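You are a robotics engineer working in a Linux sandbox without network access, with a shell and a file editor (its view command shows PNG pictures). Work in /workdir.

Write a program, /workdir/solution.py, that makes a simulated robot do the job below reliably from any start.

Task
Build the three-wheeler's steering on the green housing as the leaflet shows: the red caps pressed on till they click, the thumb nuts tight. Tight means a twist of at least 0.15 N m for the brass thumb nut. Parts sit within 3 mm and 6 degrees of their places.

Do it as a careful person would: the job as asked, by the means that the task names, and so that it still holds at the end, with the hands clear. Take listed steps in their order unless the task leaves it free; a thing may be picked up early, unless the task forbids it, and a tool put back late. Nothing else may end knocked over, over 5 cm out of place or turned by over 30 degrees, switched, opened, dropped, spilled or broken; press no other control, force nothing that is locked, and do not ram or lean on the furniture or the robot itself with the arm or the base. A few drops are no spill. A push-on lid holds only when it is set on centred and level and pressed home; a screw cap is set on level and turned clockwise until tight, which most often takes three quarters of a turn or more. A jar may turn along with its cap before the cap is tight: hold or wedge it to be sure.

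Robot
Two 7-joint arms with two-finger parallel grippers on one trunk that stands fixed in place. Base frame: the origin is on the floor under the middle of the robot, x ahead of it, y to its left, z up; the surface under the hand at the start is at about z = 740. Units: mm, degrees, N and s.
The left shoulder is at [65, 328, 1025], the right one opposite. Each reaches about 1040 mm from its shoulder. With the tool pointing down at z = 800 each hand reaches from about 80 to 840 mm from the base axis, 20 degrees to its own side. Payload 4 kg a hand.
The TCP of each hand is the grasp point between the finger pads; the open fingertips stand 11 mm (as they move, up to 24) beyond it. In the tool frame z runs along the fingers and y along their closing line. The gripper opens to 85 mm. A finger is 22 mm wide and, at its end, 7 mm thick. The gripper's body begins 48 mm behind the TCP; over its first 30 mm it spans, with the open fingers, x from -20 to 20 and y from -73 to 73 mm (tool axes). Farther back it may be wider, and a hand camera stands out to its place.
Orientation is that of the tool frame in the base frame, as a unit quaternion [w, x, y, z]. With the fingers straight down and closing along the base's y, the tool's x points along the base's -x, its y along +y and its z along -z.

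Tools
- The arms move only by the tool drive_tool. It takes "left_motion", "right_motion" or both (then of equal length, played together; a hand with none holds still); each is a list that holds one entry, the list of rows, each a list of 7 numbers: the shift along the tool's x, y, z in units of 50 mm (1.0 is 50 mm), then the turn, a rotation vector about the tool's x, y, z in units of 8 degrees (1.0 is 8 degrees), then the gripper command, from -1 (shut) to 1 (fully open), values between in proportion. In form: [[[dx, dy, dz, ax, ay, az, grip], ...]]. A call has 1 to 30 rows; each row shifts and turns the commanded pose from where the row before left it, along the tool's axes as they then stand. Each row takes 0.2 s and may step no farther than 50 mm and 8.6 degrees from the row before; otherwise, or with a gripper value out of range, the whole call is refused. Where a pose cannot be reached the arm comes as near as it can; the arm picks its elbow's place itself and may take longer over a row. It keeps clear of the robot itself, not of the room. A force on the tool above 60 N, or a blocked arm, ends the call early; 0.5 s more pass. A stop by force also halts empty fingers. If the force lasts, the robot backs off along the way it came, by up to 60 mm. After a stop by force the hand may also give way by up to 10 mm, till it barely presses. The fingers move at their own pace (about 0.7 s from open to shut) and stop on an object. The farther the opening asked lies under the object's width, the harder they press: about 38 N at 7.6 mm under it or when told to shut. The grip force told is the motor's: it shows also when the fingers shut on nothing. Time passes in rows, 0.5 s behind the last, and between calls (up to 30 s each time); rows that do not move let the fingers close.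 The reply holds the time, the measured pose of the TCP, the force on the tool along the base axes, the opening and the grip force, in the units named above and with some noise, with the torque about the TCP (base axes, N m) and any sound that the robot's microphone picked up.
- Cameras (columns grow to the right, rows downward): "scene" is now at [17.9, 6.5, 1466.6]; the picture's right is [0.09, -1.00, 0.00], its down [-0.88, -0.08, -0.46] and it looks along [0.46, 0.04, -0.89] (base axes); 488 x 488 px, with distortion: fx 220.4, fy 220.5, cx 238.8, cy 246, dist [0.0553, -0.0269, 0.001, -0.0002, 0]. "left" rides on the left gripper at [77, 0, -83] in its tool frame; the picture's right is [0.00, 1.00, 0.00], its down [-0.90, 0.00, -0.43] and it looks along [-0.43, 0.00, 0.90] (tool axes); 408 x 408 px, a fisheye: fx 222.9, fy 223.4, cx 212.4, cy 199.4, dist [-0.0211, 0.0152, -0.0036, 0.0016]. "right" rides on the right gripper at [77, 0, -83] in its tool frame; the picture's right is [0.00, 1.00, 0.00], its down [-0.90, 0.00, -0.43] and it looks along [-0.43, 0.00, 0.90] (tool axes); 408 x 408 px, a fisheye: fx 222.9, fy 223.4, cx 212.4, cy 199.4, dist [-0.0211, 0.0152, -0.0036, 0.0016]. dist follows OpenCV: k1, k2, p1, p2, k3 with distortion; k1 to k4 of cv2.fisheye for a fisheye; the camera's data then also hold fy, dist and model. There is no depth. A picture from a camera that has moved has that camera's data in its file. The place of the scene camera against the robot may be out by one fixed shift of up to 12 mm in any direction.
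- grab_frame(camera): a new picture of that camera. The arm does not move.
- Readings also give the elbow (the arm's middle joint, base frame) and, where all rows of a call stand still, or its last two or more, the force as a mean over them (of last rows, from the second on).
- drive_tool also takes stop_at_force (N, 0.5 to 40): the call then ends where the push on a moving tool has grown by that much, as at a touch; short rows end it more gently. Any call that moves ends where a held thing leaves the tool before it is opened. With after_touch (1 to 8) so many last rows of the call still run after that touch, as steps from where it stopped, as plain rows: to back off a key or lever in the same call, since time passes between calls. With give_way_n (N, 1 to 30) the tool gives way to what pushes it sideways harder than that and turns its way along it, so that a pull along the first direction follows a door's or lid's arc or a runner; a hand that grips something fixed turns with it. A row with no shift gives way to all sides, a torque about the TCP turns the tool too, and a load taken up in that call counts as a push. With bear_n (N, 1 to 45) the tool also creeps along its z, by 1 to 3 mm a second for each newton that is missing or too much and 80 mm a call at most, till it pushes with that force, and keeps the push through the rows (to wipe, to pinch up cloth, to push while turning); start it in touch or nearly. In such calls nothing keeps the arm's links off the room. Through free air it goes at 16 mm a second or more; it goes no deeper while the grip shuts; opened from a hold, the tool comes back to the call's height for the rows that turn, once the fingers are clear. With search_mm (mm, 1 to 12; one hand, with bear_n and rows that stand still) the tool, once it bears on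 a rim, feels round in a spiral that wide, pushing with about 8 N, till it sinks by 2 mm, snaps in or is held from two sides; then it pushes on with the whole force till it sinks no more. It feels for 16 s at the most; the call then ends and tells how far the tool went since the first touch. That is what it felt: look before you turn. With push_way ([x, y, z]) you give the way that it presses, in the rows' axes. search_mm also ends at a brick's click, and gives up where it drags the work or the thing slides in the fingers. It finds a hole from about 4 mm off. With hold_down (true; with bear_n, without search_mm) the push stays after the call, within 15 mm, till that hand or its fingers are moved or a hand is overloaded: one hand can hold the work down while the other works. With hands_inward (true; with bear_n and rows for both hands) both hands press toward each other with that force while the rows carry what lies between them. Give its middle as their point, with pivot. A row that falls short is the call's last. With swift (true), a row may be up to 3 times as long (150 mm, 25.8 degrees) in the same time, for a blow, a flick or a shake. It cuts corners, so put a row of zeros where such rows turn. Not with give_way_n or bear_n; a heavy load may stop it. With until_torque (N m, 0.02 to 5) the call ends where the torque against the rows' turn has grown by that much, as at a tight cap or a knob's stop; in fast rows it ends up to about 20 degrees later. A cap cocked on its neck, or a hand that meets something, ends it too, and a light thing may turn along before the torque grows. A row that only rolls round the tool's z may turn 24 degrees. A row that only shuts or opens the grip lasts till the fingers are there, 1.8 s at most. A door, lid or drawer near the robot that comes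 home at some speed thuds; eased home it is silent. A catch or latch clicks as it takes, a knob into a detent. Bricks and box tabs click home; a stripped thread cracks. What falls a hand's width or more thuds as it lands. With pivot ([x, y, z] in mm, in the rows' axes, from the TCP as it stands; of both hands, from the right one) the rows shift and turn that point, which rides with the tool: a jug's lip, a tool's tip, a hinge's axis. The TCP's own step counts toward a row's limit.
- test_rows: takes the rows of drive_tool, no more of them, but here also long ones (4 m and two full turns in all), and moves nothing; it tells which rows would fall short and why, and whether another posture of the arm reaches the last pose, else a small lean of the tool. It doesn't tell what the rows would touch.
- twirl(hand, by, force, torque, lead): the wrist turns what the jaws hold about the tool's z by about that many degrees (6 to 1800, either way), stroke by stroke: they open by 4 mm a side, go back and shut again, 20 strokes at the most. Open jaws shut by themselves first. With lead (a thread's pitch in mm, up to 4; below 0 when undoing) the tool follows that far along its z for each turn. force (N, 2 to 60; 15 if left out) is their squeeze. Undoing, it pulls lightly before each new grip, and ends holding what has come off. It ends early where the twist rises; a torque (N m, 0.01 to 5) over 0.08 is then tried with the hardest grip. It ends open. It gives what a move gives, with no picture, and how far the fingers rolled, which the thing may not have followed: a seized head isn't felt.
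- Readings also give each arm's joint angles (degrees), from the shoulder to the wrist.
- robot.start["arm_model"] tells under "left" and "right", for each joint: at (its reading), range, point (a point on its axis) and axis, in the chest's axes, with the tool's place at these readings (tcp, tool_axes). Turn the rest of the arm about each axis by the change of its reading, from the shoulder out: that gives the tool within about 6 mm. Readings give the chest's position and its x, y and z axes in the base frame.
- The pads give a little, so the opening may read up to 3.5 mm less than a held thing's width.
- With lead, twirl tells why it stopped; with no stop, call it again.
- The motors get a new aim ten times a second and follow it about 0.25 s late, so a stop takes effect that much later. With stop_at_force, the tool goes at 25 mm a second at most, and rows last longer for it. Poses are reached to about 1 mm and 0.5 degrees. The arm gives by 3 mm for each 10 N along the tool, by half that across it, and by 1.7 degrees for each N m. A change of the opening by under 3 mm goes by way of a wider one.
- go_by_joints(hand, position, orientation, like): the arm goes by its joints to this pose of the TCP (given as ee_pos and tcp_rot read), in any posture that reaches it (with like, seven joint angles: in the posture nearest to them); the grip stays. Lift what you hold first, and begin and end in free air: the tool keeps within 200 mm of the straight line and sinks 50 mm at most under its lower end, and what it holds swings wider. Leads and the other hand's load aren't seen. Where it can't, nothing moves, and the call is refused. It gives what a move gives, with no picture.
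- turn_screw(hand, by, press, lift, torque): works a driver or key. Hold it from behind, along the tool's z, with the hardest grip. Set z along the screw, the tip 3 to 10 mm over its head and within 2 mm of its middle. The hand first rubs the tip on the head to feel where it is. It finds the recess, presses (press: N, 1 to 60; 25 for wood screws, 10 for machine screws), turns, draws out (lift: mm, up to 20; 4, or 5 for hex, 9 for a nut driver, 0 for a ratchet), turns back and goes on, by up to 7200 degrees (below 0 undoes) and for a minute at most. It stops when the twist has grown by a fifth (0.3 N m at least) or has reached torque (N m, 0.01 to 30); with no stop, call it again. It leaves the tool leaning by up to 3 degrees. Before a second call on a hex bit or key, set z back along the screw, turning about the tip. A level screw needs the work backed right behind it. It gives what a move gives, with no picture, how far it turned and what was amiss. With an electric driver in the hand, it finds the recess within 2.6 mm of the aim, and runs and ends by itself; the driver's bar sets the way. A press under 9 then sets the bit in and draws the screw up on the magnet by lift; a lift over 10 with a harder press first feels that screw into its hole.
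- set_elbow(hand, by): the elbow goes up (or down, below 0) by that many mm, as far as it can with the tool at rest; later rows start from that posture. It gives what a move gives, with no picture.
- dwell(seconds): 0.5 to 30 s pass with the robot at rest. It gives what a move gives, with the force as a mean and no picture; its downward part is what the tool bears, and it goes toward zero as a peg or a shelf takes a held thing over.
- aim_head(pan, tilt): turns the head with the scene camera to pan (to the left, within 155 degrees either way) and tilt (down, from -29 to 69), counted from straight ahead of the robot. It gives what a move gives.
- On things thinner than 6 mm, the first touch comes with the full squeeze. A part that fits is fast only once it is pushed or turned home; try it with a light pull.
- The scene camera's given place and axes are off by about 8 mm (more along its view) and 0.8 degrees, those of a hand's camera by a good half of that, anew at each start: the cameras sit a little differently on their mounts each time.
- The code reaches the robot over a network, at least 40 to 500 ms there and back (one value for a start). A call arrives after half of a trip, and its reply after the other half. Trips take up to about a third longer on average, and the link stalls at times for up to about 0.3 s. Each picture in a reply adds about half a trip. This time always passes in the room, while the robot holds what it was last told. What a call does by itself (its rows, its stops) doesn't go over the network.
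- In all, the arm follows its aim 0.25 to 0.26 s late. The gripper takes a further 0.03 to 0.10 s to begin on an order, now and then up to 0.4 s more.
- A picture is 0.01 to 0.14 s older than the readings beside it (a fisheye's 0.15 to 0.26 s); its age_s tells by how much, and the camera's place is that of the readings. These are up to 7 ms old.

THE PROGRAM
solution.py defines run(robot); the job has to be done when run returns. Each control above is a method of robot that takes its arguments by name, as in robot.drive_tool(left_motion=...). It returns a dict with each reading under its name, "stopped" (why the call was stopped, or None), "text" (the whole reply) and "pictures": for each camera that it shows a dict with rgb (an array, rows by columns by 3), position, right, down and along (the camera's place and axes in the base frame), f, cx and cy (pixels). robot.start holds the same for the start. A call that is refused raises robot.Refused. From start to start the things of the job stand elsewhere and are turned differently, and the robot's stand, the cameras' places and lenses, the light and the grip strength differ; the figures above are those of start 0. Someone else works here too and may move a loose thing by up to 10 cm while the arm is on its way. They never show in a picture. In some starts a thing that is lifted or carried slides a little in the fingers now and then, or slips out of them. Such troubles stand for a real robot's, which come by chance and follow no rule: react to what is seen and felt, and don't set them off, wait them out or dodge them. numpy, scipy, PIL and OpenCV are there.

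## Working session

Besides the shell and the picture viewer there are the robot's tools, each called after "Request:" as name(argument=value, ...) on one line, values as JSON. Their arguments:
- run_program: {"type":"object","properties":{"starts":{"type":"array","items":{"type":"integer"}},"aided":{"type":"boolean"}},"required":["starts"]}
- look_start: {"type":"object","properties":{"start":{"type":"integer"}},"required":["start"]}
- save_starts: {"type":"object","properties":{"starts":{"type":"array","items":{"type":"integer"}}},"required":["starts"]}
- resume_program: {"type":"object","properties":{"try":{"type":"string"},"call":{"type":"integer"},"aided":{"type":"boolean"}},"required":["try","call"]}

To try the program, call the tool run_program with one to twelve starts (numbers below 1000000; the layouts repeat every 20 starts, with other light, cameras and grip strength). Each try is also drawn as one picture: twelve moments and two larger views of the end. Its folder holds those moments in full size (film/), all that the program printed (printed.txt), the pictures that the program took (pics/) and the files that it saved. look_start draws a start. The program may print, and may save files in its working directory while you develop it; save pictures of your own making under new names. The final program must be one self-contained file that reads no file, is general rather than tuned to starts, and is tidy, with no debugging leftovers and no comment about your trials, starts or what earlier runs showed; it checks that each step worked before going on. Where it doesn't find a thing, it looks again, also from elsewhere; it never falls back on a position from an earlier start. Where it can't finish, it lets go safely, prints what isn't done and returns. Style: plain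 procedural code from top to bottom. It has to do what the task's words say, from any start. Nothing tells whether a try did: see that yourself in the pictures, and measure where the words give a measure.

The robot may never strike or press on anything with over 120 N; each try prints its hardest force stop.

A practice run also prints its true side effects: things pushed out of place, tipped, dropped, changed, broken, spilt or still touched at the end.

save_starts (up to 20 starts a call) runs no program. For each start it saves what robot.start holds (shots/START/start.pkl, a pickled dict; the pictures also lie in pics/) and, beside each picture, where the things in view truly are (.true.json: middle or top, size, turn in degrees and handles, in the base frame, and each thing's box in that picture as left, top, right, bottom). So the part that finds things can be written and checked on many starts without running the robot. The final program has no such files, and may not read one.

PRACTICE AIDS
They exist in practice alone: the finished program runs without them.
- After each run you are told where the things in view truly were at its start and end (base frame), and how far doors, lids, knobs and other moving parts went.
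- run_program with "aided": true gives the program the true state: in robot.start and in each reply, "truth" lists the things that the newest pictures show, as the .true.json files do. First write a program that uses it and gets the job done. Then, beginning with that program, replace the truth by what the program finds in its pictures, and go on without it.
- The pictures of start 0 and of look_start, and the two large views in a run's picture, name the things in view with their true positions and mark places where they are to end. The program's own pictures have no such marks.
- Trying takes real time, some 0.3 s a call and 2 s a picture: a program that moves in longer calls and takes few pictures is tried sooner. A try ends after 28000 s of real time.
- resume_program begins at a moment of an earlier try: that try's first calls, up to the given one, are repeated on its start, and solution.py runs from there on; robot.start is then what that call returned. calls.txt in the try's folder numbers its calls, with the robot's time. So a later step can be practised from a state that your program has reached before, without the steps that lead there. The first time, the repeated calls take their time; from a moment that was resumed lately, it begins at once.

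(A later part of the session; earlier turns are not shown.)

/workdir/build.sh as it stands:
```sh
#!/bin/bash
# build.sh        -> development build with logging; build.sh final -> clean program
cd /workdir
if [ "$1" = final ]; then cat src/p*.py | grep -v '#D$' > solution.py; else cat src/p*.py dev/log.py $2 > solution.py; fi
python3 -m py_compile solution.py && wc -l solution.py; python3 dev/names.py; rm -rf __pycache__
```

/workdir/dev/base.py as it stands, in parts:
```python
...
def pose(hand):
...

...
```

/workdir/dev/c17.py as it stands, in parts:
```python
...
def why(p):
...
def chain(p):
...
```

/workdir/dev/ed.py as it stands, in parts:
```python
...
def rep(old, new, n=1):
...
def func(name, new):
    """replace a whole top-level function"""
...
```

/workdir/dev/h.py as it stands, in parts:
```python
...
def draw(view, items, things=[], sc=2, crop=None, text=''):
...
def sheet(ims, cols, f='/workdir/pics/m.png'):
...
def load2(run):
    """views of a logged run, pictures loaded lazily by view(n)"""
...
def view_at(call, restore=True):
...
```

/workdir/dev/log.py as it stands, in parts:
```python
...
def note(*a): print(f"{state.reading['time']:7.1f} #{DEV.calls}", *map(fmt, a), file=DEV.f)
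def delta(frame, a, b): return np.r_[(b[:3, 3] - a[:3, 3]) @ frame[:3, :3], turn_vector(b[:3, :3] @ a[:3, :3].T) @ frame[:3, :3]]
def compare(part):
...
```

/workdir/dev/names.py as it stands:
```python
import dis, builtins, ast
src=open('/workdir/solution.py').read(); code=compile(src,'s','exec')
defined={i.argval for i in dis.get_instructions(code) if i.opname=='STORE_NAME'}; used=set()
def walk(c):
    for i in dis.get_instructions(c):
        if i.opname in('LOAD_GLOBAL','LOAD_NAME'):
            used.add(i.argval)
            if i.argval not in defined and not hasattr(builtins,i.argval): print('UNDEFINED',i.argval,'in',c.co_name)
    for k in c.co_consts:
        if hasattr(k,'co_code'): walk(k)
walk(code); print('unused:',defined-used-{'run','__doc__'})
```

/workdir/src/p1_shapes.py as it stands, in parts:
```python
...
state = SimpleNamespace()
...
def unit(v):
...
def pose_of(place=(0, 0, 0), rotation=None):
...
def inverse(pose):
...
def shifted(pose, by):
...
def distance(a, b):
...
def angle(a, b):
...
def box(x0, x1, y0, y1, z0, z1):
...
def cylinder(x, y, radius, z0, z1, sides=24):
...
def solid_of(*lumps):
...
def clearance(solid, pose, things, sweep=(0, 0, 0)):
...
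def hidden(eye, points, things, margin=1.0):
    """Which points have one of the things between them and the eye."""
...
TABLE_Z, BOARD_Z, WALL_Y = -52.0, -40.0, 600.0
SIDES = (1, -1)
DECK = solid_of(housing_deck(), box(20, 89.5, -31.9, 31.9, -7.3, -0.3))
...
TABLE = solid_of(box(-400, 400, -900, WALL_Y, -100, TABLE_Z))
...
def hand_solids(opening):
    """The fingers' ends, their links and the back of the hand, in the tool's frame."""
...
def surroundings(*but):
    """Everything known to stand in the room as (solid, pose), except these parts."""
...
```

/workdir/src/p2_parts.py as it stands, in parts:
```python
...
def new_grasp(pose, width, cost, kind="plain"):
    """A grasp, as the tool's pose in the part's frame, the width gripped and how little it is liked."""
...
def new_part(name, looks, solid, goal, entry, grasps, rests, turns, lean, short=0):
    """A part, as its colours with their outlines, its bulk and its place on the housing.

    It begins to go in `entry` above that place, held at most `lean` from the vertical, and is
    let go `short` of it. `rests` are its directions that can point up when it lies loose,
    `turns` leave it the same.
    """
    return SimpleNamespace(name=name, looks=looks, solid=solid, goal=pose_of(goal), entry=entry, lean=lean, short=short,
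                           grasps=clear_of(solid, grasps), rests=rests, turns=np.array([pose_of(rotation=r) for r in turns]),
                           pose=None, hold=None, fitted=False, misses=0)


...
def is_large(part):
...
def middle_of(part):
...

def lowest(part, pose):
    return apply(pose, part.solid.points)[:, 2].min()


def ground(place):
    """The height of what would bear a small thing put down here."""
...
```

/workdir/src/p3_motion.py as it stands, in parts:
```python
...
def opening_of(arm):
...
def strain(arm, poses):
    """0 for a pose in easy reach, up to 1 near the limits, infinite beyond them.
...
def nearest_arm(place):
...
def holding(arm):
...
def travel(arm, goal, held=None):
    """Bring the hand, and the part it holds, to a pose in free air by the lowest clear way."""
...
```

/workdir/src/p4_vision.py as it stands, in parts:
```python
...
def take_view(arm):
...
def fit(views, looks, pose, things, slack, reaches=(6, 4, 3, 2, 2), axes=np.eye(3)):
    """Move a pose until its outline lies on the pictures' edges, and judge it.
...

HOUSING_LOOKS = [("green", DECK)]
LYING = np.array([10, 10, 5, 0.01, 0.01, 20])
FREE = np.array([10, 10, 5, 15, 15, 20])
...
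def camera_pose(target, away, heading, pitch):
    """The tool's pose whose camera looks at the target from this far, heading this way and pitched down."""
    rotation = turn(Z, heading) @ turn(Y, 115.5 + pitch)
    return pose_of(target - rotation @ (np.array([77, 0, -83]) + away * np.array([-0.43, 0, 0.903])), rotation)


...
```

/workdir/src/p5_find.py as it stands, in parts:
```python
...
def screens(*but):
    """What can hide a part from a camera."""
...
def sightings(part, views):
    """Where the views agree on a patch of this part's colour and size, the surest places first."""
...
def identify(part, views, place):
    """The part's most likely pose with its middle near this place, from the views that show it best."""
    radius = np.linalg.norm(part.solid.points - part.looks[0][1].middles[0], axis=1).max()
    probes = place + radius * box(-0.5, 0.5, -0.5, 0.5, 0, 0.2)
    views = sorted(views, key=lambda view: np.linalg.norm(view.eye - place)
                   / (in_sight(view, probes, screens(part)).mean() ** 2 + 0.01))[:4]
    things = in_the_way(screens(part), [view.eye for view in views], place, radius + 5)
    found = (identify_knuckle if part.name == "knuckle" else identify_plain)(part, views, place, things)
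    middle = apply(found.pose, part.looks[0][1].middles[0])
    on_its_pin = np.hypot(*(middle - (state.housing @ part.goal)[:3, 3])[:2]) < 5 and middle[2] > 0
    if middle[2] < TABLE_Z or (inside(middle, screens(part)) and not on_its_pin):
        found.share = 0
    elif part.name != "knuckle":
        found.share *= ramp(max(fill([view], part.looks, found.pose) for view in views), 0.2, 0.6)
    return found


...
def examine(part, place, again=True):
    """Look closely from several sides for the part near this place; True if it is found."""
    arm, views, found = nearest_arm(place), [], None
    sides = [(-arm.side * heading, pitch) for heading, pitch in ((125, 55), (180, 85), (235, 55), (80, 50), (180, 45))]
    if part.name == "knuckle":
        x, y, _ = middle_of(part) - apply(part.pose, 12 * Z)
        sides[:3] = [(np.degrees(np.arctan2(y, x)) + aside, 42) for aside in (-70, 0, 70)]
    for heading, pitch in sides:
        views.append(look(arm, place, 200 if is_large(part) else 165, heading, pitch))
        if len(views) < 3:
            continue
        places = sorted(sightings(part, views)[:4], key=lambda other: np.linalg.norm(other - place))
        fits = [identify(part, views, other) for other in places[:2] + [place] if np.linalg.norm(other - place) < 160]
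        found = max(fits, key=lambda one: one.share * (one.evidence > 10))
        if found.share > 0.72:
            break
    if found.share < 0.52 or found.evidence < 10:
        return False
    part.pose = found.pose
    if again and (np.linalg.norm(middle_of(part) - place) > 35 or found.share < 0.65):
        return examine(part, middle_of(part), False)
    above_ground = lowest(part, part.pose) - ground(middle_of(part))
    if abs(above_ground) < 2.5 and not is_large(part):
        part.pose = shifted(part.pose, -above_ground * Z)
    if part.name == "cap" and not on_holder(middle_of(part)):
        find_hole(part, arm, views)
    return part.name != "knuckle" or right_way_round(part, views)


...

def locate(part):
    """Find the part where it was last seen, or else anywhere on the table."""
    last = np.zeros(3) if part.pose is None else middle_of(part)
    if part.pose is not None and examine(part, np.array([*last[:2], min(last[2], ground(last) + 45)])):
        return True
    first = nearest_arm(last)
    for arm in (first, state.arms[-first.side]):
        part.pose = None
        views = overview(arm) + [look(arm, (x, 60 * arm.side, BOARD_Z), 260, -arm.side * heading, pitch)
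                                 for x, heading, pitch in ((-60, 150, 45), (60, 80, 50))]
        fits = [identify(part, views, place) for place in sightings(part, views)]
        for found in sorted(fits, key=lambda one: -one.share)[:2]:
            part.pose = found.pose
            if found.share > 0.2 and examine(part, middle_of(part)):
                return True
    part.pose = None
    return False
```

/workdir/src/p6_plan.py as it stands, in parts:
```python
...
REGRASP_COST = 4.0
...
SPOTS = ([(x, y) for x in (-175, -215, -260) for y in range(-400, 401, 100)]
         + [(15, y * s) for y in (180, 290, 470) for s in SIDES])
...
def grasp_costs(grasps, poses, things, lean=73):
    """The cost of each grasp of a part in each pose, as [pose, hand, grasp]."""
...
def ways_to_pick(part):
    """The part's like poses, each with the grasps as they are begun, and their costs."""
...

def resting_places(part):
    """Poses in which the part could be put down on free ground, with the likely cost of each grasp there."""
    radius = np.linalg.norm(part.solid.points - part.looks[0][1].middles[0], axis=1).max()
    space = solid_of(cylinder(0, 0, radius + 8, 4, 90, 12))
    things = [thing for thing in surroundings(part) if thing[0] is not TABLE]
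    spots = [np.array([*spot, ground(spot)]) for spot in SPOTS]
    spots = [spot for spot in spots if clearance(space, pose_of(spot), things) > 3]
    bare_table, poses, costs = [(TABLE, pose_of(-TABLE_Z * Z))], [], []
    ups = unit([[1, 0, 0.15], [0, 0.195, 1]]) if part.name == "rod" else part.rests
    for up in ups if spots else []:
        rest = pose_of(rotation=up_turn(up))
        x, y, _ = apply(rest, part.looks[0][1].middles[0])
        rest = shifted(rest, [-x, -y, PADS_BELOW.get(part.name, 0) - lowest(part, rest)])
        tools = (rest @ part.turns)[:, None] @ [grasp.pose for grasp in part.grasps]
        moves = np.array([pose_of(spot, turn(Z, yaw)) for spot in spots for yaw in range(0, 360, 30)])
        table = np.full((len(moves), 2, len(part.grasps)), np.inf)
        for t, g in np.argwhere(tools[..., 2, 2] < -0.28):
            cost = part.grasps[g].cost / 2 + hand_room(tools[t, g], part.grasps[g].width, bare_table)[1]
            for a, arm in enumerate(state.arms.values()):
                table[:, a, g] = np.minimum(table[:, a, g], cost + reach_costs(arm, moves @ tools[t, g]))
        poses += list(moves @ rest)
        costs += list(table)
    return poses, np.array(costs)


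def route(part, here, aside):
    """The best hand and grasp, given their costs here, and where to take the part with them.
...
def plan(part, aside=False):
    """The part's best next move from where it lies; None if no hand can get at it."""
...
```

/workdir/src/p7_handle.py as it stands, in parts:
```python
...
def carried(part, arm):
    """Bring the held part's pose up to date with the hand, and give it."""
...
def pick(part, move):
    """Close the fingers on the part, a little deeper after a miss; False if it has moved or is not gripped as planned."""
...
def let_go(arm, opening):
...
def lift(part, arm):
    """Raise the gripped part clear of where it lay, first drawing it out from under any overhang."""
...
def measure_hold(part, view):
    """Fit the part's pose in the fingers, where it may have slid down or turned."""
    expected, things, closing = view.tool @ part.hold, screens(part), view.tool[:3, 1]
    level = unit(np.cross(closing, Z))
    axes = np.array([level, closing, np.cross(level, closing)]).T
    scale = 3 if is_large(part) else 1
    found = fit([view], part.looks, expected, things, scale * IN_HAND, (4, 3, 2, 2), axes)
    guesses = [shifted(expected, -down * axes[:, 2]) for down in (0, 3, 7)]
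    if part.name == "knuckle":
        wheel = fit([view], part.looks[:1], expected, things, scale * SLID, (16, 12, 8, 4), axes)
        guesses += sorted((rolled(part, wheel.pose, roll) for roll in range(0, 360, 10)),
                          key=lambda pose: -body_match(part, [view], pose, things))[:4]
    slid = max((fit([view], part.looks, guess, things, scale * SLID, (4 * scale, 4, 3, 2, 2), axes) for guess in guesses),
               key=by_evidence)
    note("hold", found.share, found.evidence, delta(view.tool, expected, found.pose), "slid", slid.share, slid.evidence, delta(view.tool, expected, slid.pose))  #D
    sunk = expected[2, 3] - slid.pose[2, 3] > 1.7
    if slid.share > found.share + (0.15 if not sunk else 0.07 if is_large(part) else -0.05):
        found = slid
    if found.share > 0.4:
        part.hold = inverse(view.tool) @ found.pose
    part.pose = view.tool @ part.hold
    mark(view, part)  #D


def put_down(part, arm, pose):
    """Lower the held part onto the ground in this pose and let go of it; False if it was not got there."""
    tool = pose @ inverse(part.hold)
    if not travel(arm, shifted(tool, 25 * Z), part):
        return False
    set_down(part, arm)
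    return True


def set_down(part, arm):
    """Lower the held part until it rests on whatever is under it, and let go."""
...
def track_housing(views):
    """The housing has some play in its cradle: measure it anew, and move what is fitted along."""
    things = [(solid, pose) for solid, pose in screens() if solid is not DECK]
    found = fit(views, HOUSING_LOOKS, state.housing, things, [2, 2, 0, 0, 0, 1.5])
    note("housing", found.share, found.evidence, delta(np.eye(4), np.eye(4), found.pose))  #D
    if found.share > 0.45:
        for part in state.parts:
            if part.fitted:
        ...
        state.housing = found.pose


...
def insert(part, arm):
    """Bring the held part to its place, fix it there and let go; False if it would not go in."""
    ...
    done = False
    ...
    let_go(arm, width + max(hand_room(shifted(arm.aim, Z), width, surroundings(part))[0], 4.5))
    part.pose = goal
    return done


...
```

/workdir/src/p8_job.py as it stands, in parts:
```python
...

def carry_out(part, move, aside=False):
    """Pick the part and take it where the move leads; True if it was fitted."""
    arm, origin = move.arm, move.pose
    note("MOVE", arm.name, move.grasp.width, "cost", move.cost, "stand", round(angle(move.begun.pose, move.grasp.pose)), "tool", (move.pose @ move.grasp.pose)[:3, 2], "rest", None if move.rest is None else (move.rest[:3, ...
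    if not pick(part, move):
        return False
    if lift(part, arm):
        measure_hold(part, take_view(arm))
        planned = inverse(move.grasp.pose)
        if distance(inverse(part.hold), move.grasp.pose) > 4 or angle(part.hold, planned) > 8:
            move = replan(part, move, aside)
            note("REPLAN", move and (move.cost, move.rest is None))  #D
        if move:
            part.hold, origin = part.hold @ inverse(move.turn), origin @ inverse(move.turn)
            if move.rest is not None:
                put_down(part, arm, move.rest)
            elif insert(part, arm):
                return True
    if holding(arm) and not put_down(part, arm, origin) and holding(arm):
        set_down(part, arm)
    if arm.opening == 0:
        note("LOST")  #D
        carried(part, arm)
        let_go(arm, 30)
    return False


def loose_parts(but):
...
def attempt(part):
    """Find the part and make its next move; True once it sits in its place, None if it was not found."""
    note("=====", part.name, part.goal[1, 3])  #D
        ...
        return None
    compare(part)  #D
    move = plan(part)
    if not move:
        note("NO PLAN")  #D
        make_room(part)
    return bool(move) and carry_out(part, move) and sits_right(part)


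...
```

```bash
cd /workdir && cat dev/ed.py dev/h.py dev/c17.py dev/d6.py dev/d8.py; ls dev; cat dev/ev.sh dev/L.sh
```

```text
import glob
def rep(old, new, n=1):
    hits=[f for f in sorted(glob.glob('/workdir/src/p*.py'))+['/workdir/dev/log.py'] if old in open(f).read()]
    assert len(hits)==1, (hits, old[:70])
    s=open(hits[0]).read(); assert s.count(old)==n, (s.count(old), old[:70])
    open(hits[0],'w').write(s.replace(old,new))
def func(name, new):
    """replace a whole top-level function"""
    hits=[f for f in sorted(glob.glob('/workdir/src/p*.py')) if f'\ndef {name}(' in open(f).read()]
    assert len(hits)==1, (hits, name)
    s=open(hits[0]).read(); i=s.index(f'\ndef {name}(')+1; j=s.find('\n\n\n',i); j=len(s) if j<0 else j
    open(hits[0],'w').write(s[:i]+new.strip('\n')+(s[j:] or '\n') if new.strip() else s[:i]+s[j+3:])
import pickle, json, glob, sys, time, os
for _f in sorted(glob.glob('/workdir/src/p*.py')): exec(compile(open(_f).read(), _f, 'exec'))
np.set_printoptions(suppress=True, precision=2, linewidth=170)
def boot(s):
    st = pickle.load(open(f'/workdir/shots/{s%20}/start.pkl', 'rb'))
    wake(SimpleNamespace(start=st, aim_head=lambda **k: st, grab_frame=lambda **k: st))
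def pngview(f):
    p = json.load(open(f[:-4] + '.json')); arm = state.arms[1 if 'left' in f else -1]
    axes = Rotation.from_matrix(np.array([p[k] for k in ("right", "down", "along")]).T).as_matrix()
    R = axes @ Rotation.from_matrix(np.array([[0, 1, 0], [-.903, 0, -.43], [-.43, 0, .903]])).as_matrix()
    raw = pose_of(np.array(p['position']) - R @ [77, 0, -83], R)
    v = SimpleNamespace(arm=arm, rgb=cv2.imread(f)[..., ::-1].astype(np.float32), maps={}, axes=axes, raw_tool=raw, opening=85,
        focal=np.array([p['f'], p['fy']]), centre=np.array([p['cx'], p['cy']]), dist=np.array(p['dist']))
    if arm.lens is None: arm.lens = (np.array(p["position"]) - raw[:3, 3]) @ axes
    place_camera(v); return v
def draw(view, items, things=[], sc=2, crop=None, text=''):
    im = cv2.resize(np.ascontiguousarray(view.rgb[..., ::-1]).astype(np.uint8), None, fx=sc, fy=sc, interpolation=cv2.INTER_CUBIC)
    for looks, pose in items:
        e = match_edges(view, looks, pose, things, 2)
        for p, ok, d in zip(project(view, e[:, :3]), e[:, 7], e[:, 6]):
            cv2.circle(im, tuple(np.round((p + .5) * sc - .5).astype(int).tolist()), 1 if sc > 2 else 0, (255, 255, 0) if ok and abs(d) < 1 else (255, 0, 255), -1)
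    if crop:
        looks, pose = items[0]; c = (project(view, apply(pose, looks[0][1].middles[0])) + .5) * sc
        im = cv2.getRectSubPix(im, (int(crop * sc), int(crop * sc)), (float(c[0]), float(c[1])))
    cv2.putText(im, text, (3, 12), 0, .4, (255, 255, 255), 1)
    return im
def sheet(ims, cols, f='/workdir/pics/m.png'):
    h = max(i.shape[0] for i in ims); w = max(i.shape[1] for i in ims)
    ims = [cv2.copyMakeBorder(i, 0, h - i.shape[0], 0, w - i.shape[1], 0) for i in ims]
    while len(ims) % cols: ims.append(ims[0] * 0)
    cv2.imwrite(f, np.vstack([np.hstack(ims[i:i + cols]) for i in range(0, len(ims), cols)]))
def load(run):
    d = pickle.load(open(f'{run}/data.pkl', 'rb')); boot(int(run.split('start')[1]))
    state.arms = d['arms']; vs = []
    for p in d['views']:
        v = SimpleNamespace(**p); v.arm = state.arms[v.side]; v.rgb = v.rgb.astype(np.float32); v.maps = {}; place_camera(v); vs.append(v)
    for a in state.arms.values(): balance_colours(a, [v for v in vs if v.arm is a and v.tag == 'cal']); adjust_mount(a, [v for v in vs if v.arm is a and v.tag in ('cal','over')]); [place_camera(v) for v in vs]
    for t in d['truth']: t['c'] = apply(inverse(state.arms[1].board), t['centre'])
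    return vs, d['truth']
RUNS = sorted(glob.glob('/workdir/runs/011*'))
def raw(v, sc=1, text=''): return draw(v, [], sc=sc, text=text)
def note(*a): pass
def mark(*a): pass
def delta(frame, a, b): return np.r_[(b[:3, 3] - a[:3, 3]) @ frame[:3, :3], turn_vector(b[:3, :3] @ a[:3, :3].T) @ frame[:3, :3]]
def load2(run):
    """views of a logged run, pictures loaded lazily by view(n)"""
    global D, RUN
    RUN = glob.glob(f'/workdir/runs/{run}')[-1]
    D = pickle.load(open(f'{RUN}/data.pkl', 'rb')); boot(int(RUN.split('start')[1]))
    state.arms, state.cloth, state.housing = D['arms'], D['cloth'], D['housing']
    for p, (pose, fitted) in zip(state.parts, D['parts']): p.pose, p.fitted = pose, fitted
    D['files'] = sorted([f for f in glob.glob(f'{RUN}/pics/*.png') if not os.path.basename(f).startswith('000_')], key=lambda f: int(os.path.basename(f).split('_')[0]))
    return D
def view_at(call, restore=True):
    p = min(D['views'], key=lambda v: abs(v['call'] - call))
    v = SimpleNamespace(**p); v.arm = state.arms[v.side]; v.maps = {}; v.n = [q is p for q in D['views']].index(True)
    v.rgb = cv2.imread(D['files'][v.pic - 1])[..., ::-1].astype(np.float32); place_camera(v)
    if restore:
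        state.housing = v.housing
        for part, pose in zip(state.parts, v.poses): part.pose = pose
    for t in v.truth: t['c'] = apply(inverse(v.arm.board), t['centre'])
    return v
def marked(call, sc=3, crop=130):
    v = view_at(call); ms = [m for m in D['marks'] if m['n'] == v.n]
    if not ms: return raw(v, text=str(v.call))
    m = ms[-1]; state.housing = m['housing']
    for part, pose in zip(state.parts, m['poses']): part.pose = pose
    p = state.parts[m['part']]
    return draw(v, [(p.looks, p.pose)], screens(p), sc=sc, crop=crop, text=str(v.call))
exec(open('dev/h.py').read())
def why(p):
    things=surroundings(p); names={id(v):k for k,v in globals().items() if isinstance(v,SimpleNamespace) and k.isupper()}; names.update({id(q.solid):q.name for q in state.parts}); out=[]
    for pose in p.pose@p.turns:
      for g in p.grasps:
        t=pose@g.pose
        if t[2,2]>-.29: continue
        arm=min(state.arms.values(),key=lambda a:(reach_costs(a,t),np.linalg.norm(wrist_from_shoulder(a,t))))
        over=np.linalg.norm(wrist_from_shoulder(arm,t))-730
        c=[min((gap(s,t,*th,-35*t[:3,2]),names.get(id(th[0]),'cloth')) for th in things) for s in hand_solids(g.width+5.5)]
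        out.append((min(c[0][0],c[1][0]-1.5,c[2][0]-6,-over),f"w{g.width} sk{g.kind} z{t[:3,2]} over {over:.0f} rc {float(reach_costs(arm,t)):.1f} "+' '.join(f'{a:.0f}{b}' for a,b in c)))
    for o in sorted(out,key=lambda o:-o[0])[:5]: print(o[1])
def chain(p):
    o=p.name
    for k in range(5):
        m=plan(p)
        if m is None: print(o,'NONE'); why(p); return
        tool=m.pose@m.grasp.pose
        o+=f" {m.arm.name[0]}w{m.grasp.width:.0f}{'k'*(m.grasp.kind=='makeshift')} l{np.degrees(np.arccos(-tool[2,2]*.99999)):.0f}"+(f' s{angle(m.begun.pose,m.grasp.pose):.0f}' if m.begun is not m.grasp else '')+f' c{m.cost:.1f}'
        if m.rest is None: break
        p.pose=m.rest; o+=f' ->{middle_of(p)[:2].round()}{p.pose[2,:3].round(1)}'
    print(o)
if __name__=='__main__' and len(sys.argv)==1:
    load2('014_start1')
    for p in state.parts[10:]: chain(p); p.pose=p.goal
    load2('014_start4')
    for p in state.parts[5:7]: chain(p); p.pose=p.goal
    for i,k in ((2,6),(0,5),(1,5)):
        r=RUNS[i]; vs,tr=load(r); state.cloth=spot_cloth([v for v in vs if v.tag in('over','cal')])
        for n,(p,q) in enumerate(zip(state.parts,pickle.load(open(f'dev/poses{r[-2:]}.pkl','rb')))): p.pose=q if n>=k else p.goal
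        print(r[-2:],state.arms[1].board[:3,3],state.parts[k].pose[:3].T.ravel())
        for p in state.parts[k:8]: chain(p); p.pose=p.goal
import sys; sys.argv.append('x')
exec(open('/workdir/dev/c17.py').read())
ims=[]
load2('017_start16'); v=view_at(56); p=state.parts[0]
print(state.arms[1].board[:3,3])
for q in state.parts: print(q.name, None if q.pose is None else (q.pose[:3,3],q.pose[2,:3]))
print(p.pose); chain(p)
for c in (50,52,54): ims.append(draw(view_at(c,False),[(p.looks,p.pose)],screens(p),sc=1))
sheet(ims,3)
import sys; sys.argv.append('x')
exec(open('/workdir/dev/c17.py').read())
ims=[]
load2('017_start20')
view_at(524); p=state.parts[7]
things=surroundings(p)
at_goal = grasp_costs(p, state.housing @ p.goal @ p.turns, things, p.lean).min(0)
poses,raises,picks=ways_to_pick(p); here=picks.min(0)
places,costs=resting_places(p); print(len(places))

vs=[view_at(c,False) for c in (513,515,517,520,522)]
q=turned_about(p.pose,middle_of(p)-[0,-10,0],turn(p.pose[:3,1],14))
if q[2,2]>-0.1: q=turned_about(p.pose,middle_of(p)-[0,-10,0],turn(p.pose[:3,1],-14))
f=fit(vs,p.looks,q,screens(p),FREE,(8,6,4,3,2,2)); print(f.share,f.pose, borne(p,f).share,[fill([v],p.looks,f.pose) for v in vs])
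g=identify(p,vs,middle_of(p)); print(g.share,g.pose)
for v in vs: ims.append(draw(v,[(p.looks,f.pose)],screens(p),sc=2,crop=200))
for v in vs:
    v.rgb=np.dstack([colour_map(v,'silver')*255]*3); ims.append(draw(v,[(p.looks,f.pose)],screens(p),sc=2,crop=200))
sheet(ims,5)
view_at(524); chain(p)
L.sh
ba.py
base.py
block.pkl
c1.py
c10.py
c11.py
c12.py
c13.py
c14.py
c15.py
c16.py
c17.py
c2.py
c3.py
c4.py
c5.py
c6.py
c7.py
c8.py
c9.py
cap.pkl
chk.py
collect.py
d1.py
d10.py
d11.py
d2.py
d3.py
d4.py
d5.py
d6.py
d7.py
d8.py
d9.py
e1.py
e2.py
e3.py
e_ident.py
ed.py
ev.sh
fit_h.py
fit_h2.py
fit_k.py
fit_k2.py
fit_o.py
g.py
h.pkl
h.py
h2.pkl
iktest.py
k.pkl
knuckle.pkl
log.py
names.py
poses20.pkl
poses22.pkl
poses25.pkl
poses29.pkl
poses31.pkl
poses32.pkl
poses33.pkl
poses34.pkl
poses36.pkl
poses39.pkl
rec.py
rod.pkl
room.py
show.py
st.py
su.py
t1.py
t2.py
t3.py
t4.py
t5.py
t_askew.py
t_drop.py
t_slip.py
vt.py
#!/bin/bash
# unusual events of the runs
for d in /workdir/runs/$1; do echo "## ${d##*/} $(tail -1 $d/log.txt)"; python3 - $d/log.txt <<'PY'
import sys,re
cur=None; seen={}; 
for l in open(sys.argv[1]):
    l=re.sub(' +',' ',l.strip()); w=l.split(' ',2); b=w[2]
    if b.startswith('====='):
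        again=b==cur; cur=b
        if not again: continue
    elif not re.search(r'NO PLAN|NOT FOUND|LOST|REPLAN|TRAVEL|no travel|MISSING|examined.*False|^! (?!.*snap)(?!twirl.*rose to)|draw out|caught False|rest \(|[A-Z]{4,}:',b): continue
    k=(cur,b[:8]); seen[k]=seen.get(k,0)+1
    if seen[k]<=2: print(' ',w[1],(cur or '')[6:].replace('.00',''),'|','again' if b.startswith('==') else b[:170])
PY
done
L () 
{ 
    awk -v a=$2 -v b=$3 '{n=substr($2,2)+0} n>=a&&n<=b' runs/$1/log.txt | sed 's/  */ /g' | cut -d' ' -f3- | cut -c1-${4:-200}
}
```

```bash
cd /workdir && export OMP_NUM_THREADS=1 OPENBLAS_NUM_THREADS=1; cat > dev/d12.py <<'EOF'
import sys; sys.argv.append('x')
exec(open('/workdir/dev/c17.py').read())
ims=[]
load2('017_start16'); v=view_at(56); p=state.parts[0]
print(state.arms[1].board[:3,3])
for q in state.parts: print(q.name, None if q.pose is None else (q.pose[:3,3],q.pose[2,:3]))
print(p.pose); p0=p.pose; why(p); chain(p); p.pose=p0
for c in (50,52,54): ims.append(draw(view_at(c,False),[(p.looks,p.pose)],screens(p),sc=1))
sheet(ims,3)
load2('017_start20'); view_at(524); p=state.parts[7]; print(p.pose); chain(p)
EOF
time python3 dev/d12.py
```

```text
[586.18  35.86 791.29]
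reflector (array([-144.06,  -25.86,  -48.5 ]), array([ 1., -0., -0.]))
block (array([-144.53,  148.59,  -44.43]), array([0., 0., 1.]))
block (array([ 65.18, -61.88, -31.44]), array([0., 0., 1.]))
bush (array([-70.56, 195.23, -29.54]), array([ 0., -0.,  1.]))
bush (array([ -70.5 , -194.9 ,  -29.38]), array([0., 0., 1.]))
knuckle (array([ 28.86, 338.78, -34.23]), array([0.01, 0.57, 0.82]))
knuckle (array([  26.71, -210.58,  -33.86]), array([ 0.06, -0.58,  0.82]))
rod (array([ 86.38, 154.88, -24.7 ]), array([-0.25, -0.2 ,  0.95]))
cap (array([-70.12, 255.72, -26.93]), array([0., 0., 1.]))
cap (array([ -70.43, -255.14,  -26.65]), array([ 0., -0.,  1.]))
plate (array([ 139.62, -104.96,  -26.85]), array([ 0., -0.,  1.]))
nut (array([-70.38, 314.84, -25.33]), array([-0., -0.,  1.]))
nut (array([ -70.68, -314.22,  -25.4 ]), array([-0.,  0.,  1.]))
[[   0.     -0.72    0.7  -144.06]
 [  -0.     -0.7    -0.72  -25.86]
 [   1.     -0.     -0.    -48.5 ]
 [   0.      0.      0.      1.  ]]
w40 skplain z[ 0.49 -0.51 -0.71] over -462 rc inf 2TABLE 16DECK 32TABLE
w40 skplain z[ 0.49 -0.51 -0.71] over -462 rc inf 2TABLE 16DECK 10TABLE
w40 skplain z[ 0.49 -0.51 -0.71] over -459 rc inf -0BOARD 18FITTINGS 10TABLE
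w40 skplain z[ 0.49 -0.51 -0.71] over -459 rc inf -0BOARD 18FITTINGS 32TABLE
w28 skplain z[-0.  0. -1.] over -229 rc 0.0 -2BOARD 2BOARD 28FITTINGS
reflector lw28k l0 c31.6 ->[-215.    0.][1. 0. 0.] lw40k l45 c25.2 ->[-215.    0.][0. 0. 1.] lw40 l0 c0.0
[[ -0.01  -0.99  -0.15  45.93]
 [ -0.04   0.15  -0.99 198.2 ]
 [  1.    -0.01  -0.04 -31.7 ]
 [  0.     0.     0.     1.  ]]
rod lw28 l13 c15.9 ->[-215.  200.][1.  0.  0.1] lw28 l36 c8.6 ->[ 15. 470.][0.  0.2 1. ] lw28 l11 c0.1
real	1m5.465s
user	1m4.940s
sys	0m0.280s
```

View /workdir/pics/m.png

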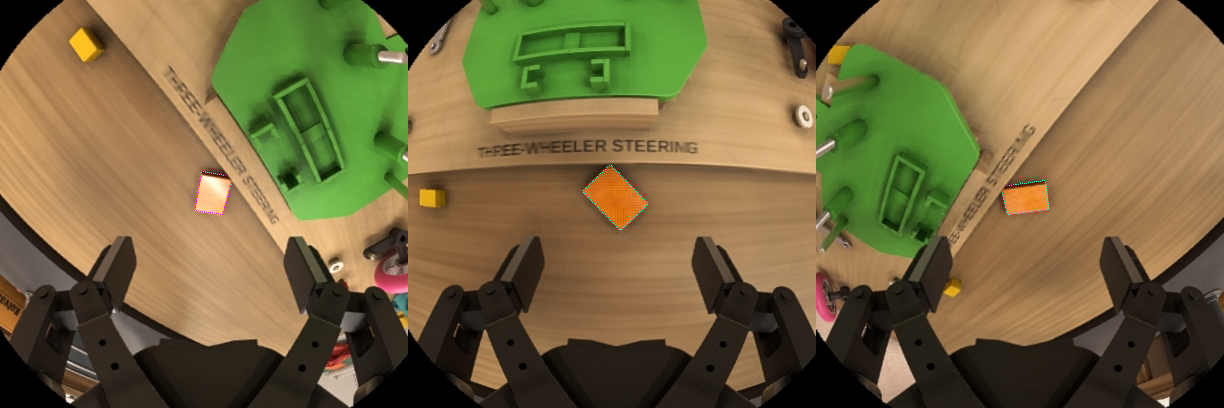

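```bash
cd /workdir && export OMP_NUM_THREADS=1 OPENBLAS_NUM_THREADS=1; cat > dev/d13.py <<'EOF'
import sys; sys.argv.append('x')
exec(open('/workdir/dev/c17.py').read())
load2('017_start16'); v=view_at(56); p=state.parts[0]
t=time.time(); places,costs=resting_places(p); print(time.time()-t,len(places))
ks=[i for i,g in enumerate(p.grasps) if g.cost==5]; print(ks,len(p.grasps))
ups=np.array([q[2,:3] for q in places])
for up in (X,Y,Z):
    m=ups@up>.9; c=costs[m][:,:,ks]; print(up,m.sum(),np.isfinite(c).any((1,2)).sum(),c.min())
    n=np.where(m)[0][np.argsort(c.min((1,2)))[:4]]
    for i in n: print(places[i][:3,3], grasp_costs(p.grasps, places[i]@p.turns, surroundings(p))[:,:,ks].min())
m=plan(p); p.pose=m.rest; print(m.rest)
ways,picks=ways_to_pick(p); print(picks[:,:,ks].min(), picks.min()); 
t=time.time(); print(route(p,picks.min(0),False), time.time()-t)
EOF
time python3 dev/d13.py
```

```text
0.5739889144897461 1008
[132, 133, 134, 135] 136
[1. 0. 0.] 336 306 3.7419088695478444
[ 15.  470.  -48.5] inf
[-175.  -400.   -48.5] inf
[-175.  -400.   -48.5] 4.401133957790092
[-175.  -400.   -48.5] 3.7419088695478444
[0. 1. 0.] 336 0 inf
[-175. -400.  -32.] inf
[-175. -400.  -32.] inf
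[-175. -400.  -32.] inf
[-175. -400.  -32.] inf
[0. 0. 1.] 336 306 3.5000000000000004
[ 15. 470. -38.] inf
[-175. -400.  -38.] inf
[-175. -400.  -38.] 4.131895298780735
[-175. -400.  -38.] 3.5000000000000004
[[   0.     -0.87   -0.5  -215.  ]
 [   0.      0.5    -0.87    0.  ]
 [   1.      0.      0.    -48.5 ]
 [   0.      0.      0.      1.  ]]
6.596767368400352 1.1328472418142
None 5.648573398590088
real	0m27.655s
user	0m25.943s
sys	0m0.216s
```

```bash
cd /workdir && export OMP_NUM_THREADS=1 OPENBLAS_NUM_THREADS=1; cp -r src src_018; python3 - <<'EOF'
exec(open('dev/ed.py').read())
func('route','''
def best_move(part, here, at_end, onward=0, rest=None):
    """The cheapest hand and grasp, from their costs here and for each of the part's like poses at the end."""
    totals = here + at_end + onward
    t, a, g = np.unravel_index(totals.argmin(), totals.shape)
    return SimpleNamespace(arm=state.arms[SIDES[a]], grasp=part.grasps[g], choice=(a, g), cost=totals.min(),
                           rest=rest, turn=part.turns[t])


def by_way_of_table(part, here, there, limit):
    """The first move of the best way to the goal with up to three new grasps; None if none is cheaper than `limit`."""
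    places, costs = resting_places(part)
    things, checked = surroundings(part), {}
    while places and len(checked) < 400:
        onward = there
        for _ in range(3):
            again = (costs + onward).min(1) + REGRASP_COST
            via = costs + again.min(1)[:, None, None]
            onward = np.minimum(there, via.min(0))
        n, a, g = np.unravel_index((here + via).argmin(), via.shape)
        if here[a, g] + via[n, a, g] >= limit:
            break
        unchecked = [k for k in (g, again[n].argmin()) if (n, k) not in checked]
        if not unchecked:
            only = np.where(np.arange(len(part.grasps)) == g, again[n].min(), np.inf)
            return best_move(part, here, checked[n, g], only, places[n])
        for k in unchecked:
            checked[n, k] = grasp_costs([part.grasps[k]], places[n] @ part.turns, things)
            costs[n, :, k] = checked[n, k].min(0)[:, 0] - 0.3
    return None


def route(part, here, aside):
    """The best hand and grasp, given their costs here, and where to take the part with them.

    That is its place on the housing if one grasp will do, else a better pose on the table.
    """
    goals = shifted(state.housing @ part.goal, part.short * Z) @ part.turns
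    at_goal = grasp_costs(part.grasps, goals, surroundings(part), part.lean)
    at_goal[..., [grasp.kind == "makeshift" for grasp in part.grasps]] = np.inf
    move = best_move(part, here, at_goal, np.inf if aside else 0)
    if move.cost > here.min() + at_goal.min() + REGRASP_COST:
        move = by_way_of_table(part, here, at_goal.min(0), move.cost) or move
    return move if np.isfinite(move.cost) else None
''')
EOF
time python3 dev/d12.py | tail -7
```

```text
w28 skplain z[-0.  0. -1.] over -229 rc 0.0 -2BOARD 2BOARD 28FITTINGS
reflector lw28k l0 c29.3 ->[-260.    0.][1. 0. 0.] lw40 l45 c12.6 ->[-215. -100.][0. 0. 1.] rw40 l0 c0.1
[[ -0.01  -0.99  -0.15  45.93]
 [ -0.04   0.15  -0.99 198.2 ]
 [  1.    -0.01  -0.04 -31.7 ]
 [  0.     0.     0.     1.  ]]
rod lw28 l13 c15.8 ->[-215.  200.][1.  0.  0.1] lw28 l36 c8.5 ->[ 15. 470.][0.  0.2 1. ] lw28 l11 c0.1
real	0m13.486s
user	0m12.909s
sys	0m0.123s
```

```bash
cd /workdir && export OMP_NUM_THREADS=1 OPENBLAS_NUM_THREADS=1; python3 - <<'EOF'
exec(open('dev/ed.py').read())
# --- free spots, replan, carry_out
rep('''def resting_places(part):
    """Poses in which the part could be put down on free ground, with the likely cost of each grasp there."""
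    radius = np.linalg.norm(part.solid.points - part.looks[0][1].middles[0], axis=1).max()
    space = solid_of(cylinder(0, 0, radius + 8, 4, 90, 12))
    things = [thing for thing in surroundings(part) if thing[0] is not TABLE]
    spots = [np.array([*spot, ground(spot)]) for spot in SPOTS]
    spots = [spot for spot in spots if clearance(space, pose_of(spot), things) > 3]
    bare_table, poses, costs = [(TABLE, pose_of(-TABLE_Z * Z))], [], []
''','''def free_spots(part):
    space = solid_of(cylinder(0, 0, radius_of(part) + 8, 4, 90, 12))
    things = [thing for thing in surroundings(part) if thing[0] is not TABLE]
    spots = [np.array([*spot, ground(spot)]) for spot in SPOTS]
    return [spot for spot in spots if clearance(space, pose_of(spot), things) > 3]


def resting_places(part):
    """Poses in which the part could be put down on free ground, with the likely cost of each grasp there."""
    spots, bare_table, poses, costs = free_spots(part), [(TABLE, pose_of(-TABLE_Z * Z))], [], []
''')
rep('''    radius = np.linalg.norm(part.solid.points - part.looks[0][1].middles[0], axis=1).max()
    probes = place + radius * box(-0.5, 0.5, -0.5, 0.5, 0, 0.2)
''','''    probes = place + radius_of(part) * box(-0.5, 0.5, -0.5, 0.5, 0, 0.2)
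''')
rep("for view in views], place, radius + 5)","for view in views], place, radius_of(part) + 5)")
rep('''def lowest(part, pose):''','''def radius_of(part):
    return np.linalg.norm(part.solid.points - part.looks[0][1].middles[0], axis=1).max()


def lowest(part, pose):''')
func('replan','''
def replan(part, arm, grasp, aside):
    """The best move for the held part, as it now sits in the fingers."""
    part.grasps.append(new_grasp(inverse(part.hold), grasp.width, 0, grasp.kind))
    here = np.full((2, len(part.grasps)), np.inf)
    here[SIDES.index(arm.side), -1] = 0
    move = route(part, here, aside)
    part.grasps.pop()
    return move
''')
func('put_down','''
def put_down(part, arm, move):
    """Put the held part down as the move has it, or else just as it hangs, on the nearest free spot in reach."""
    pose, middle = carried(part, arm), middle_of(part)
    spots = sorted(free_spots(part), key=lambda spot: np.linalg.norm(spot - middle))
    rests = [move.rest @ move.turn] if move else []
    rests += [shifted(pose, spot - [*middle[:2], lowest(part, pose)]) for spot in spots]
    tools = [shifted(rest @ inverse(part.hold), 25 * Z) for rest in rests]
    for tool in [tool for tool in tools if np.isfinite(strain(arm, tool))][:2]:
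        if not holding(arm) or travel(arm, tool, part):
            break
    if holding(arm):
        set_down(part, arm)
''')
func('carry_out','''
def carry_out(part, move, aside=False):
    """Pick the part and take it where the move leads; True if it was fitted."""
    arm, grasp = move.arm, move.grasp
    note("MOVE", arm.name, grasp.width, grasp.kind, "cost", move.cost, "stand", round(angle(move.begun.pose, grasp.pose)), "tool", (move.pose @ grasp.pose)[:3, 2], "rest", None if move.rest is None else (move.rest[:3, 3], move.rest[2, :3]))  #D
    if not pick(part, move):
        return False
    if lift(part, arm):
        measure_hold(part, take_view(arm))
        cocked = part.name == "knuckle" and opening_of(arm) > grasp.width + 2.5
        if cocked or distance(inverse(part.hold), grasp.pose) > 4 or angle(inverse(part.hold), grasp.pose) > 8:
            move = replan(part, arm, grasp, aside or cocked)
            note("REPLAN", cocked, move and (move.cost, move.rest is None))  #D
        if move and move.rest is None:
            part.hold = part.hold @ inverse(move.turn)
            if insert(part, arm):
                return True
            grasp.cost += 2
            move = holding(arm) and replan(part, arm, grasp, True)
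    if holding(arm):
        put_down(part, arm, move)
    if arm.opening == 0:
        note("LOST")  #D
        carried(part, arm)
        let_go(arm, 30)
    return False
''')
# --- parts that are fast
rep("pose=None, hold=None, fitted=False, misses=0)","pose=None, hold=None, misses=0, fast=False, fitted=False)")
rep('''    part.pose = goal
    return done
''','''    part.pose, part.fast = goal, done and part.name in ("cap", "nut")
    return done
''')
rep('''    compare(part)  #D
    move = plan(part)
''','''    compare(part)  #D
    off = distance(part.pose, state.housing @ part.goal)
    if part.fast and off < 10:
        return bool(off < 3) or None
    move = plan(part)
''')
rep('''True once it sits in its place, None if it was not found."""''','''True once it sits in its place, None if nothing could be tried."""''')
# --- housing
rep('''    note("housing", found.share''','''    if found.share < 0.6:
        moved = fit(views, HOUSING_LOOKS, state.housing, things, [10, 10, 0.5, 0.5, 0.5, 5], (20, 14, 8, 4, 3, 2, 2))
        note("HOUSING:", found.share, moved.share, delta(np.eye(4), np.eye(4), moved.pose))  #D
        found = moved if moved.share > found.share + 0.15 else found
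    note("housing", found.share''')
# --- hold
rep('''    sunk = expected[2, 3] - slid.pose[2, 3] > 1.7
''','''    sunk = expected[2, 3] - slid.pose[2, 3] > 1.7 and angle(expected, slid.pose) < 60
''')
# --- look
func('look','''
def look(arm, target, away, heading, pitch, past=(), others=()):
    """A view of the target, from the nearest place to the wished one that is clear and in reach.

    If it can, the camera sees past the things in `past`, and from another side than in the `others`.
    """
    things, target = surroundings(), np.array(target, float)
    changes = np.array([(dh, dp, da) for dh in range(-180, 180, 15) for dp in range(-30, 50, 8) for da in (0, 40, 90, 160)])
    poses = np.array([camera_pose(target, away + da, heading + dh, pitch + dp) for dh, dp, da in changes])
    eyes = poses[:, :3] @ [*CAMERA_PLACE, 1]
    poor = hidden(target + 2 * Z, eyes, past, 0)
    for view in others:
        poor |= unit(eyes - target) @ unit(view.eye - target) > 0.965
    for pose in poses[np.argsort(np.abs(changes) @ [1 / 2, 1, 1 / 3] + 70 * poor, kind="stable")]:
        if strain(arm, pose) < 0.8 and min(clearance(s, pose, things) for s in hand_solids(85)) > 18:
            arm.opening = 85.0
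            travel(arm, pose)
            break
    return take_view(arm)
''')
rep('''rotation @ (np.array([77, 0, -83]) + away * np.array([-0.43, 0, 0.903])), rotation)''','''rotation @ (CAMERA_PLACE + away * CAMERA_WAY), rotation)''')
rep('''HOUSING_LOOKS = [("green", DECK)]
''','''CAMERA_PLACE, CAMERA_WAY = np.array([77, 0, -83]), np.array([-0.43, 0, 0.903])
HOUSING_LOOKS = [("green", DECK)]
''')
rep('''200 if is_large(part) else 165, heading, pitch))''','''200 if is_large(part) else 165, heading, pitch, screens(part), views))''')
func('locate','''
def locate(part):
    """Find the part where it was last seen, or else anywhere on the table, or in the nooks round the housing."""
    last = np.zeros(3) if part.pose is None else middle_of(part)
    if part.pose is not None and examine(part, np.array([*last[:2], min(last[2], ground(last) + 45)])):
        return True
    first = nearest_arm(last)
    for search in (overview, nook_views):
        for arm in (first, state.arms[-first.side]):
            part.pose = None
            views = search(arm)
            fits = [identify(part, views, place) for place in sightings(part, views)]
            note("SEARCH:", arm.name, search.__name__, [(round(f.share, 2), f.pose[:3, 3]) for f in fits])  #D
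            for found in sorted(fits, key=lambda one: -one.share)[:2]:
                part.pose = found.pose
                if found.share > 0.2 and examine(part, middle_of(part)):
                    return True
    part.pose = None
    return False
''')
rep('''def locate(part):''','''def nook_views(arm):
    """Close views over the housing and under its rim, on this arm's side."""
    views = []
    for x, y, z, heading, pitch in ((-40, 30, 5, 150, 50), (-80, 65, -34, 180, 80), (-45, 85, -34, 50, 45),
                                    (-10, 85, -34, 90, 55), (30, 80, -34, 140, 45), (70, 35, -34, 100, 45),
                                    (130, 60, -34, 90, 70), (190, 130, -34, 80, 60)):
        views.append(look(arm, (x, y * arm.side, z), 200, -arm.side * heading, pitch, screens(), views))
    return views


def locate(part):''')
EOF
./build.sh; grep -h ' housing ' runs/01[57]*/log.txt | awk '{printf "%.1f\n",$4}' | sort | uniq -c; grep -h -A1 'MOVE.* 24 ' runs/01[578]*/log.txt >/dev/null; python3 dev/su.py '018*' | tail -30
```

```text
1903 solution.py
unused: {'os', 'copy'}
      3 0.1
      1 0.5
      5 0.6
      5 0.7
    121 0.8
    334 0.9
      3 1.0
s24 2 #290 t35 z-1. R g28.6 short-6.2 r24.1 l24.1 | 0.67 0.69[0 0 -4 1 0 0] 
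s24 4 #232 t89 z-0.9 R g32.9 short-4.2 r24.1 l24.1 | 0.68 0.70[0 0 -4 1 0 0] 
s24 7 #126 t37 z-1. R g28.5 short-6.8 r24.3 l23.9 | 0.83 0.84[-1 0 -4 0 -1 0] 
s24 7 #269 t35 z-1. R g33.9 short-4.2 r23.6 l23.6 | 0.62 0.62[-1 0 -4 0 -2 0] 
s24 7 #295 t35 z-1. R g31.2 short-4.3 r24.0 l24.0 | 0.80 0.81[0 0 -4 0 0 0]  !: the arm was blocked (forearm on something outsid ! -0.4 -0.8] 156.53 2.28 [ 25.8 33.1 8.8 81.8 -43.1
s24 9 #63 t145 z-1. R  !2 0. -1. ] 14.89 1.28 [ 25.4 52.1 -34.3 72.7 30.1  !the arm was blocked (upper arm on something outsidg35.1 short-4.7 r24.1 l24.1 | 0.87 0.88[-1 0 -3 0 -1 0] 
s36 10 #54 t24 z-0.9 R g37.8 short-4.5 r23.9 l23.9 | 0.78 0.78[-1 0 -4 -1 -1 0] 
s36 10 #113 t24 z-0.8 R g29.1 short-3. r24.1 l24.1 | 0.26 0.56[-8 0 -3 -1 -3 0] 
s36 10 #287 t24 z-1. R g36.6 short-4.7 r26.5 l25.4 | 0.81 0.83[-1 2 -3 -3 -1 0] 
s36 11 #83 t35 z-1. R g37.6 short-7.7 r24.0 l24.0 | 0.71 0.72[0 0 -4 0 0 0]  !0.8] 9.58 1.20 [ 56.7 30.8 7. 134.7 -101.9 32. -11
s36 4 #52 t37 z-0.9 R 
s36 4 #86 t37 z-0.9 R 
s36 4 #134 t35 z-0.9 R g33.0 short-9.3 r23.8 l23.8 | 0.80 0.80[2 0 -4 1 4 0] 
s36 4 #195 t89 z-0.9 R g40.0 short-6.9 r24.0 l24.0 | 0.81 0.81[2 1 -4 -1 2 0] 
s36 5 #58 t37 z-1. R g38.4 short-6.5 r24.3 l24.3 | 0.88 0.90[0 1 -4 -1 -1 0] 
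s36 7 #96 t35 z-1. R g41.9 short-7.2 r24.0 l24.0 | 0.64 0.73[1 0 -27 0 170 2] 
s36 7 #216 t35 z-1. R g41.9 short-7.7 r24.0 l24.0 | 0.54 0.60[-1 0 -4 1 0 0] 
s36 9 #92 t35 z-1. R g43.9 short-6.8 r23.8 l23.8 | 0.82 0.83[-1 0 -4 1 -1 0] 
s36 9 #186 t145 z-1. R g44.0 short-6.1 r24.3 l24.1 | 0.86 0.88[1 0 -4 1 3 0] 
s36 9 #231 t145 z-1. R  !he arm was blocked (upper arm on something outside ! -0. -1.] 38.40 27.06 [ 28.1 40.8 -31.4 88. 26.1 5g43.7 short-6.1 r26.2 l26.2 | 0.85 0.87[-1 1 -1 -4 -1 0] 
s36 9 #282 t145 z-0.9 R g38.3 short-6.2 r25.2 l25.2 | 0.60 0.62[-1 1 -4 -2 -2 -1] 
s48 11 #204 t35 z-1. R g49.2 short-11.9 r25.0 l24.0 | 0.68 0.68[0 0 -4 0 -1 0] 
s48 11 #228 t36 z-0.9 R g46.4 short-9.6 r25.4 l24.0 | 0.75 0.81[1 -1 -4 1 -4 0] 
s48 12 #240 t35 z-1. R g53.5 short-10.1 r30.0 
s48 2 #97 t90 z-0.9 R 
s48 2 #113 t35 z-1. R g45.2 short-15.8 r35.9 
s48 2 #169 t35 z-1. R g45.2 short-16.5 r30.5 
s48 4 #68 t35 z-1. R g54.3 short-9.2 r30.1 
s48 4 #154 t89 z-0.9 R g56.9 short-9.1 r31.2 
s48 7 #337 t35 z-1. R g53.8 short-11.6 r24.5 l24.1 | 0.54 0.70[1 0 -27 -1 169 2] 
```

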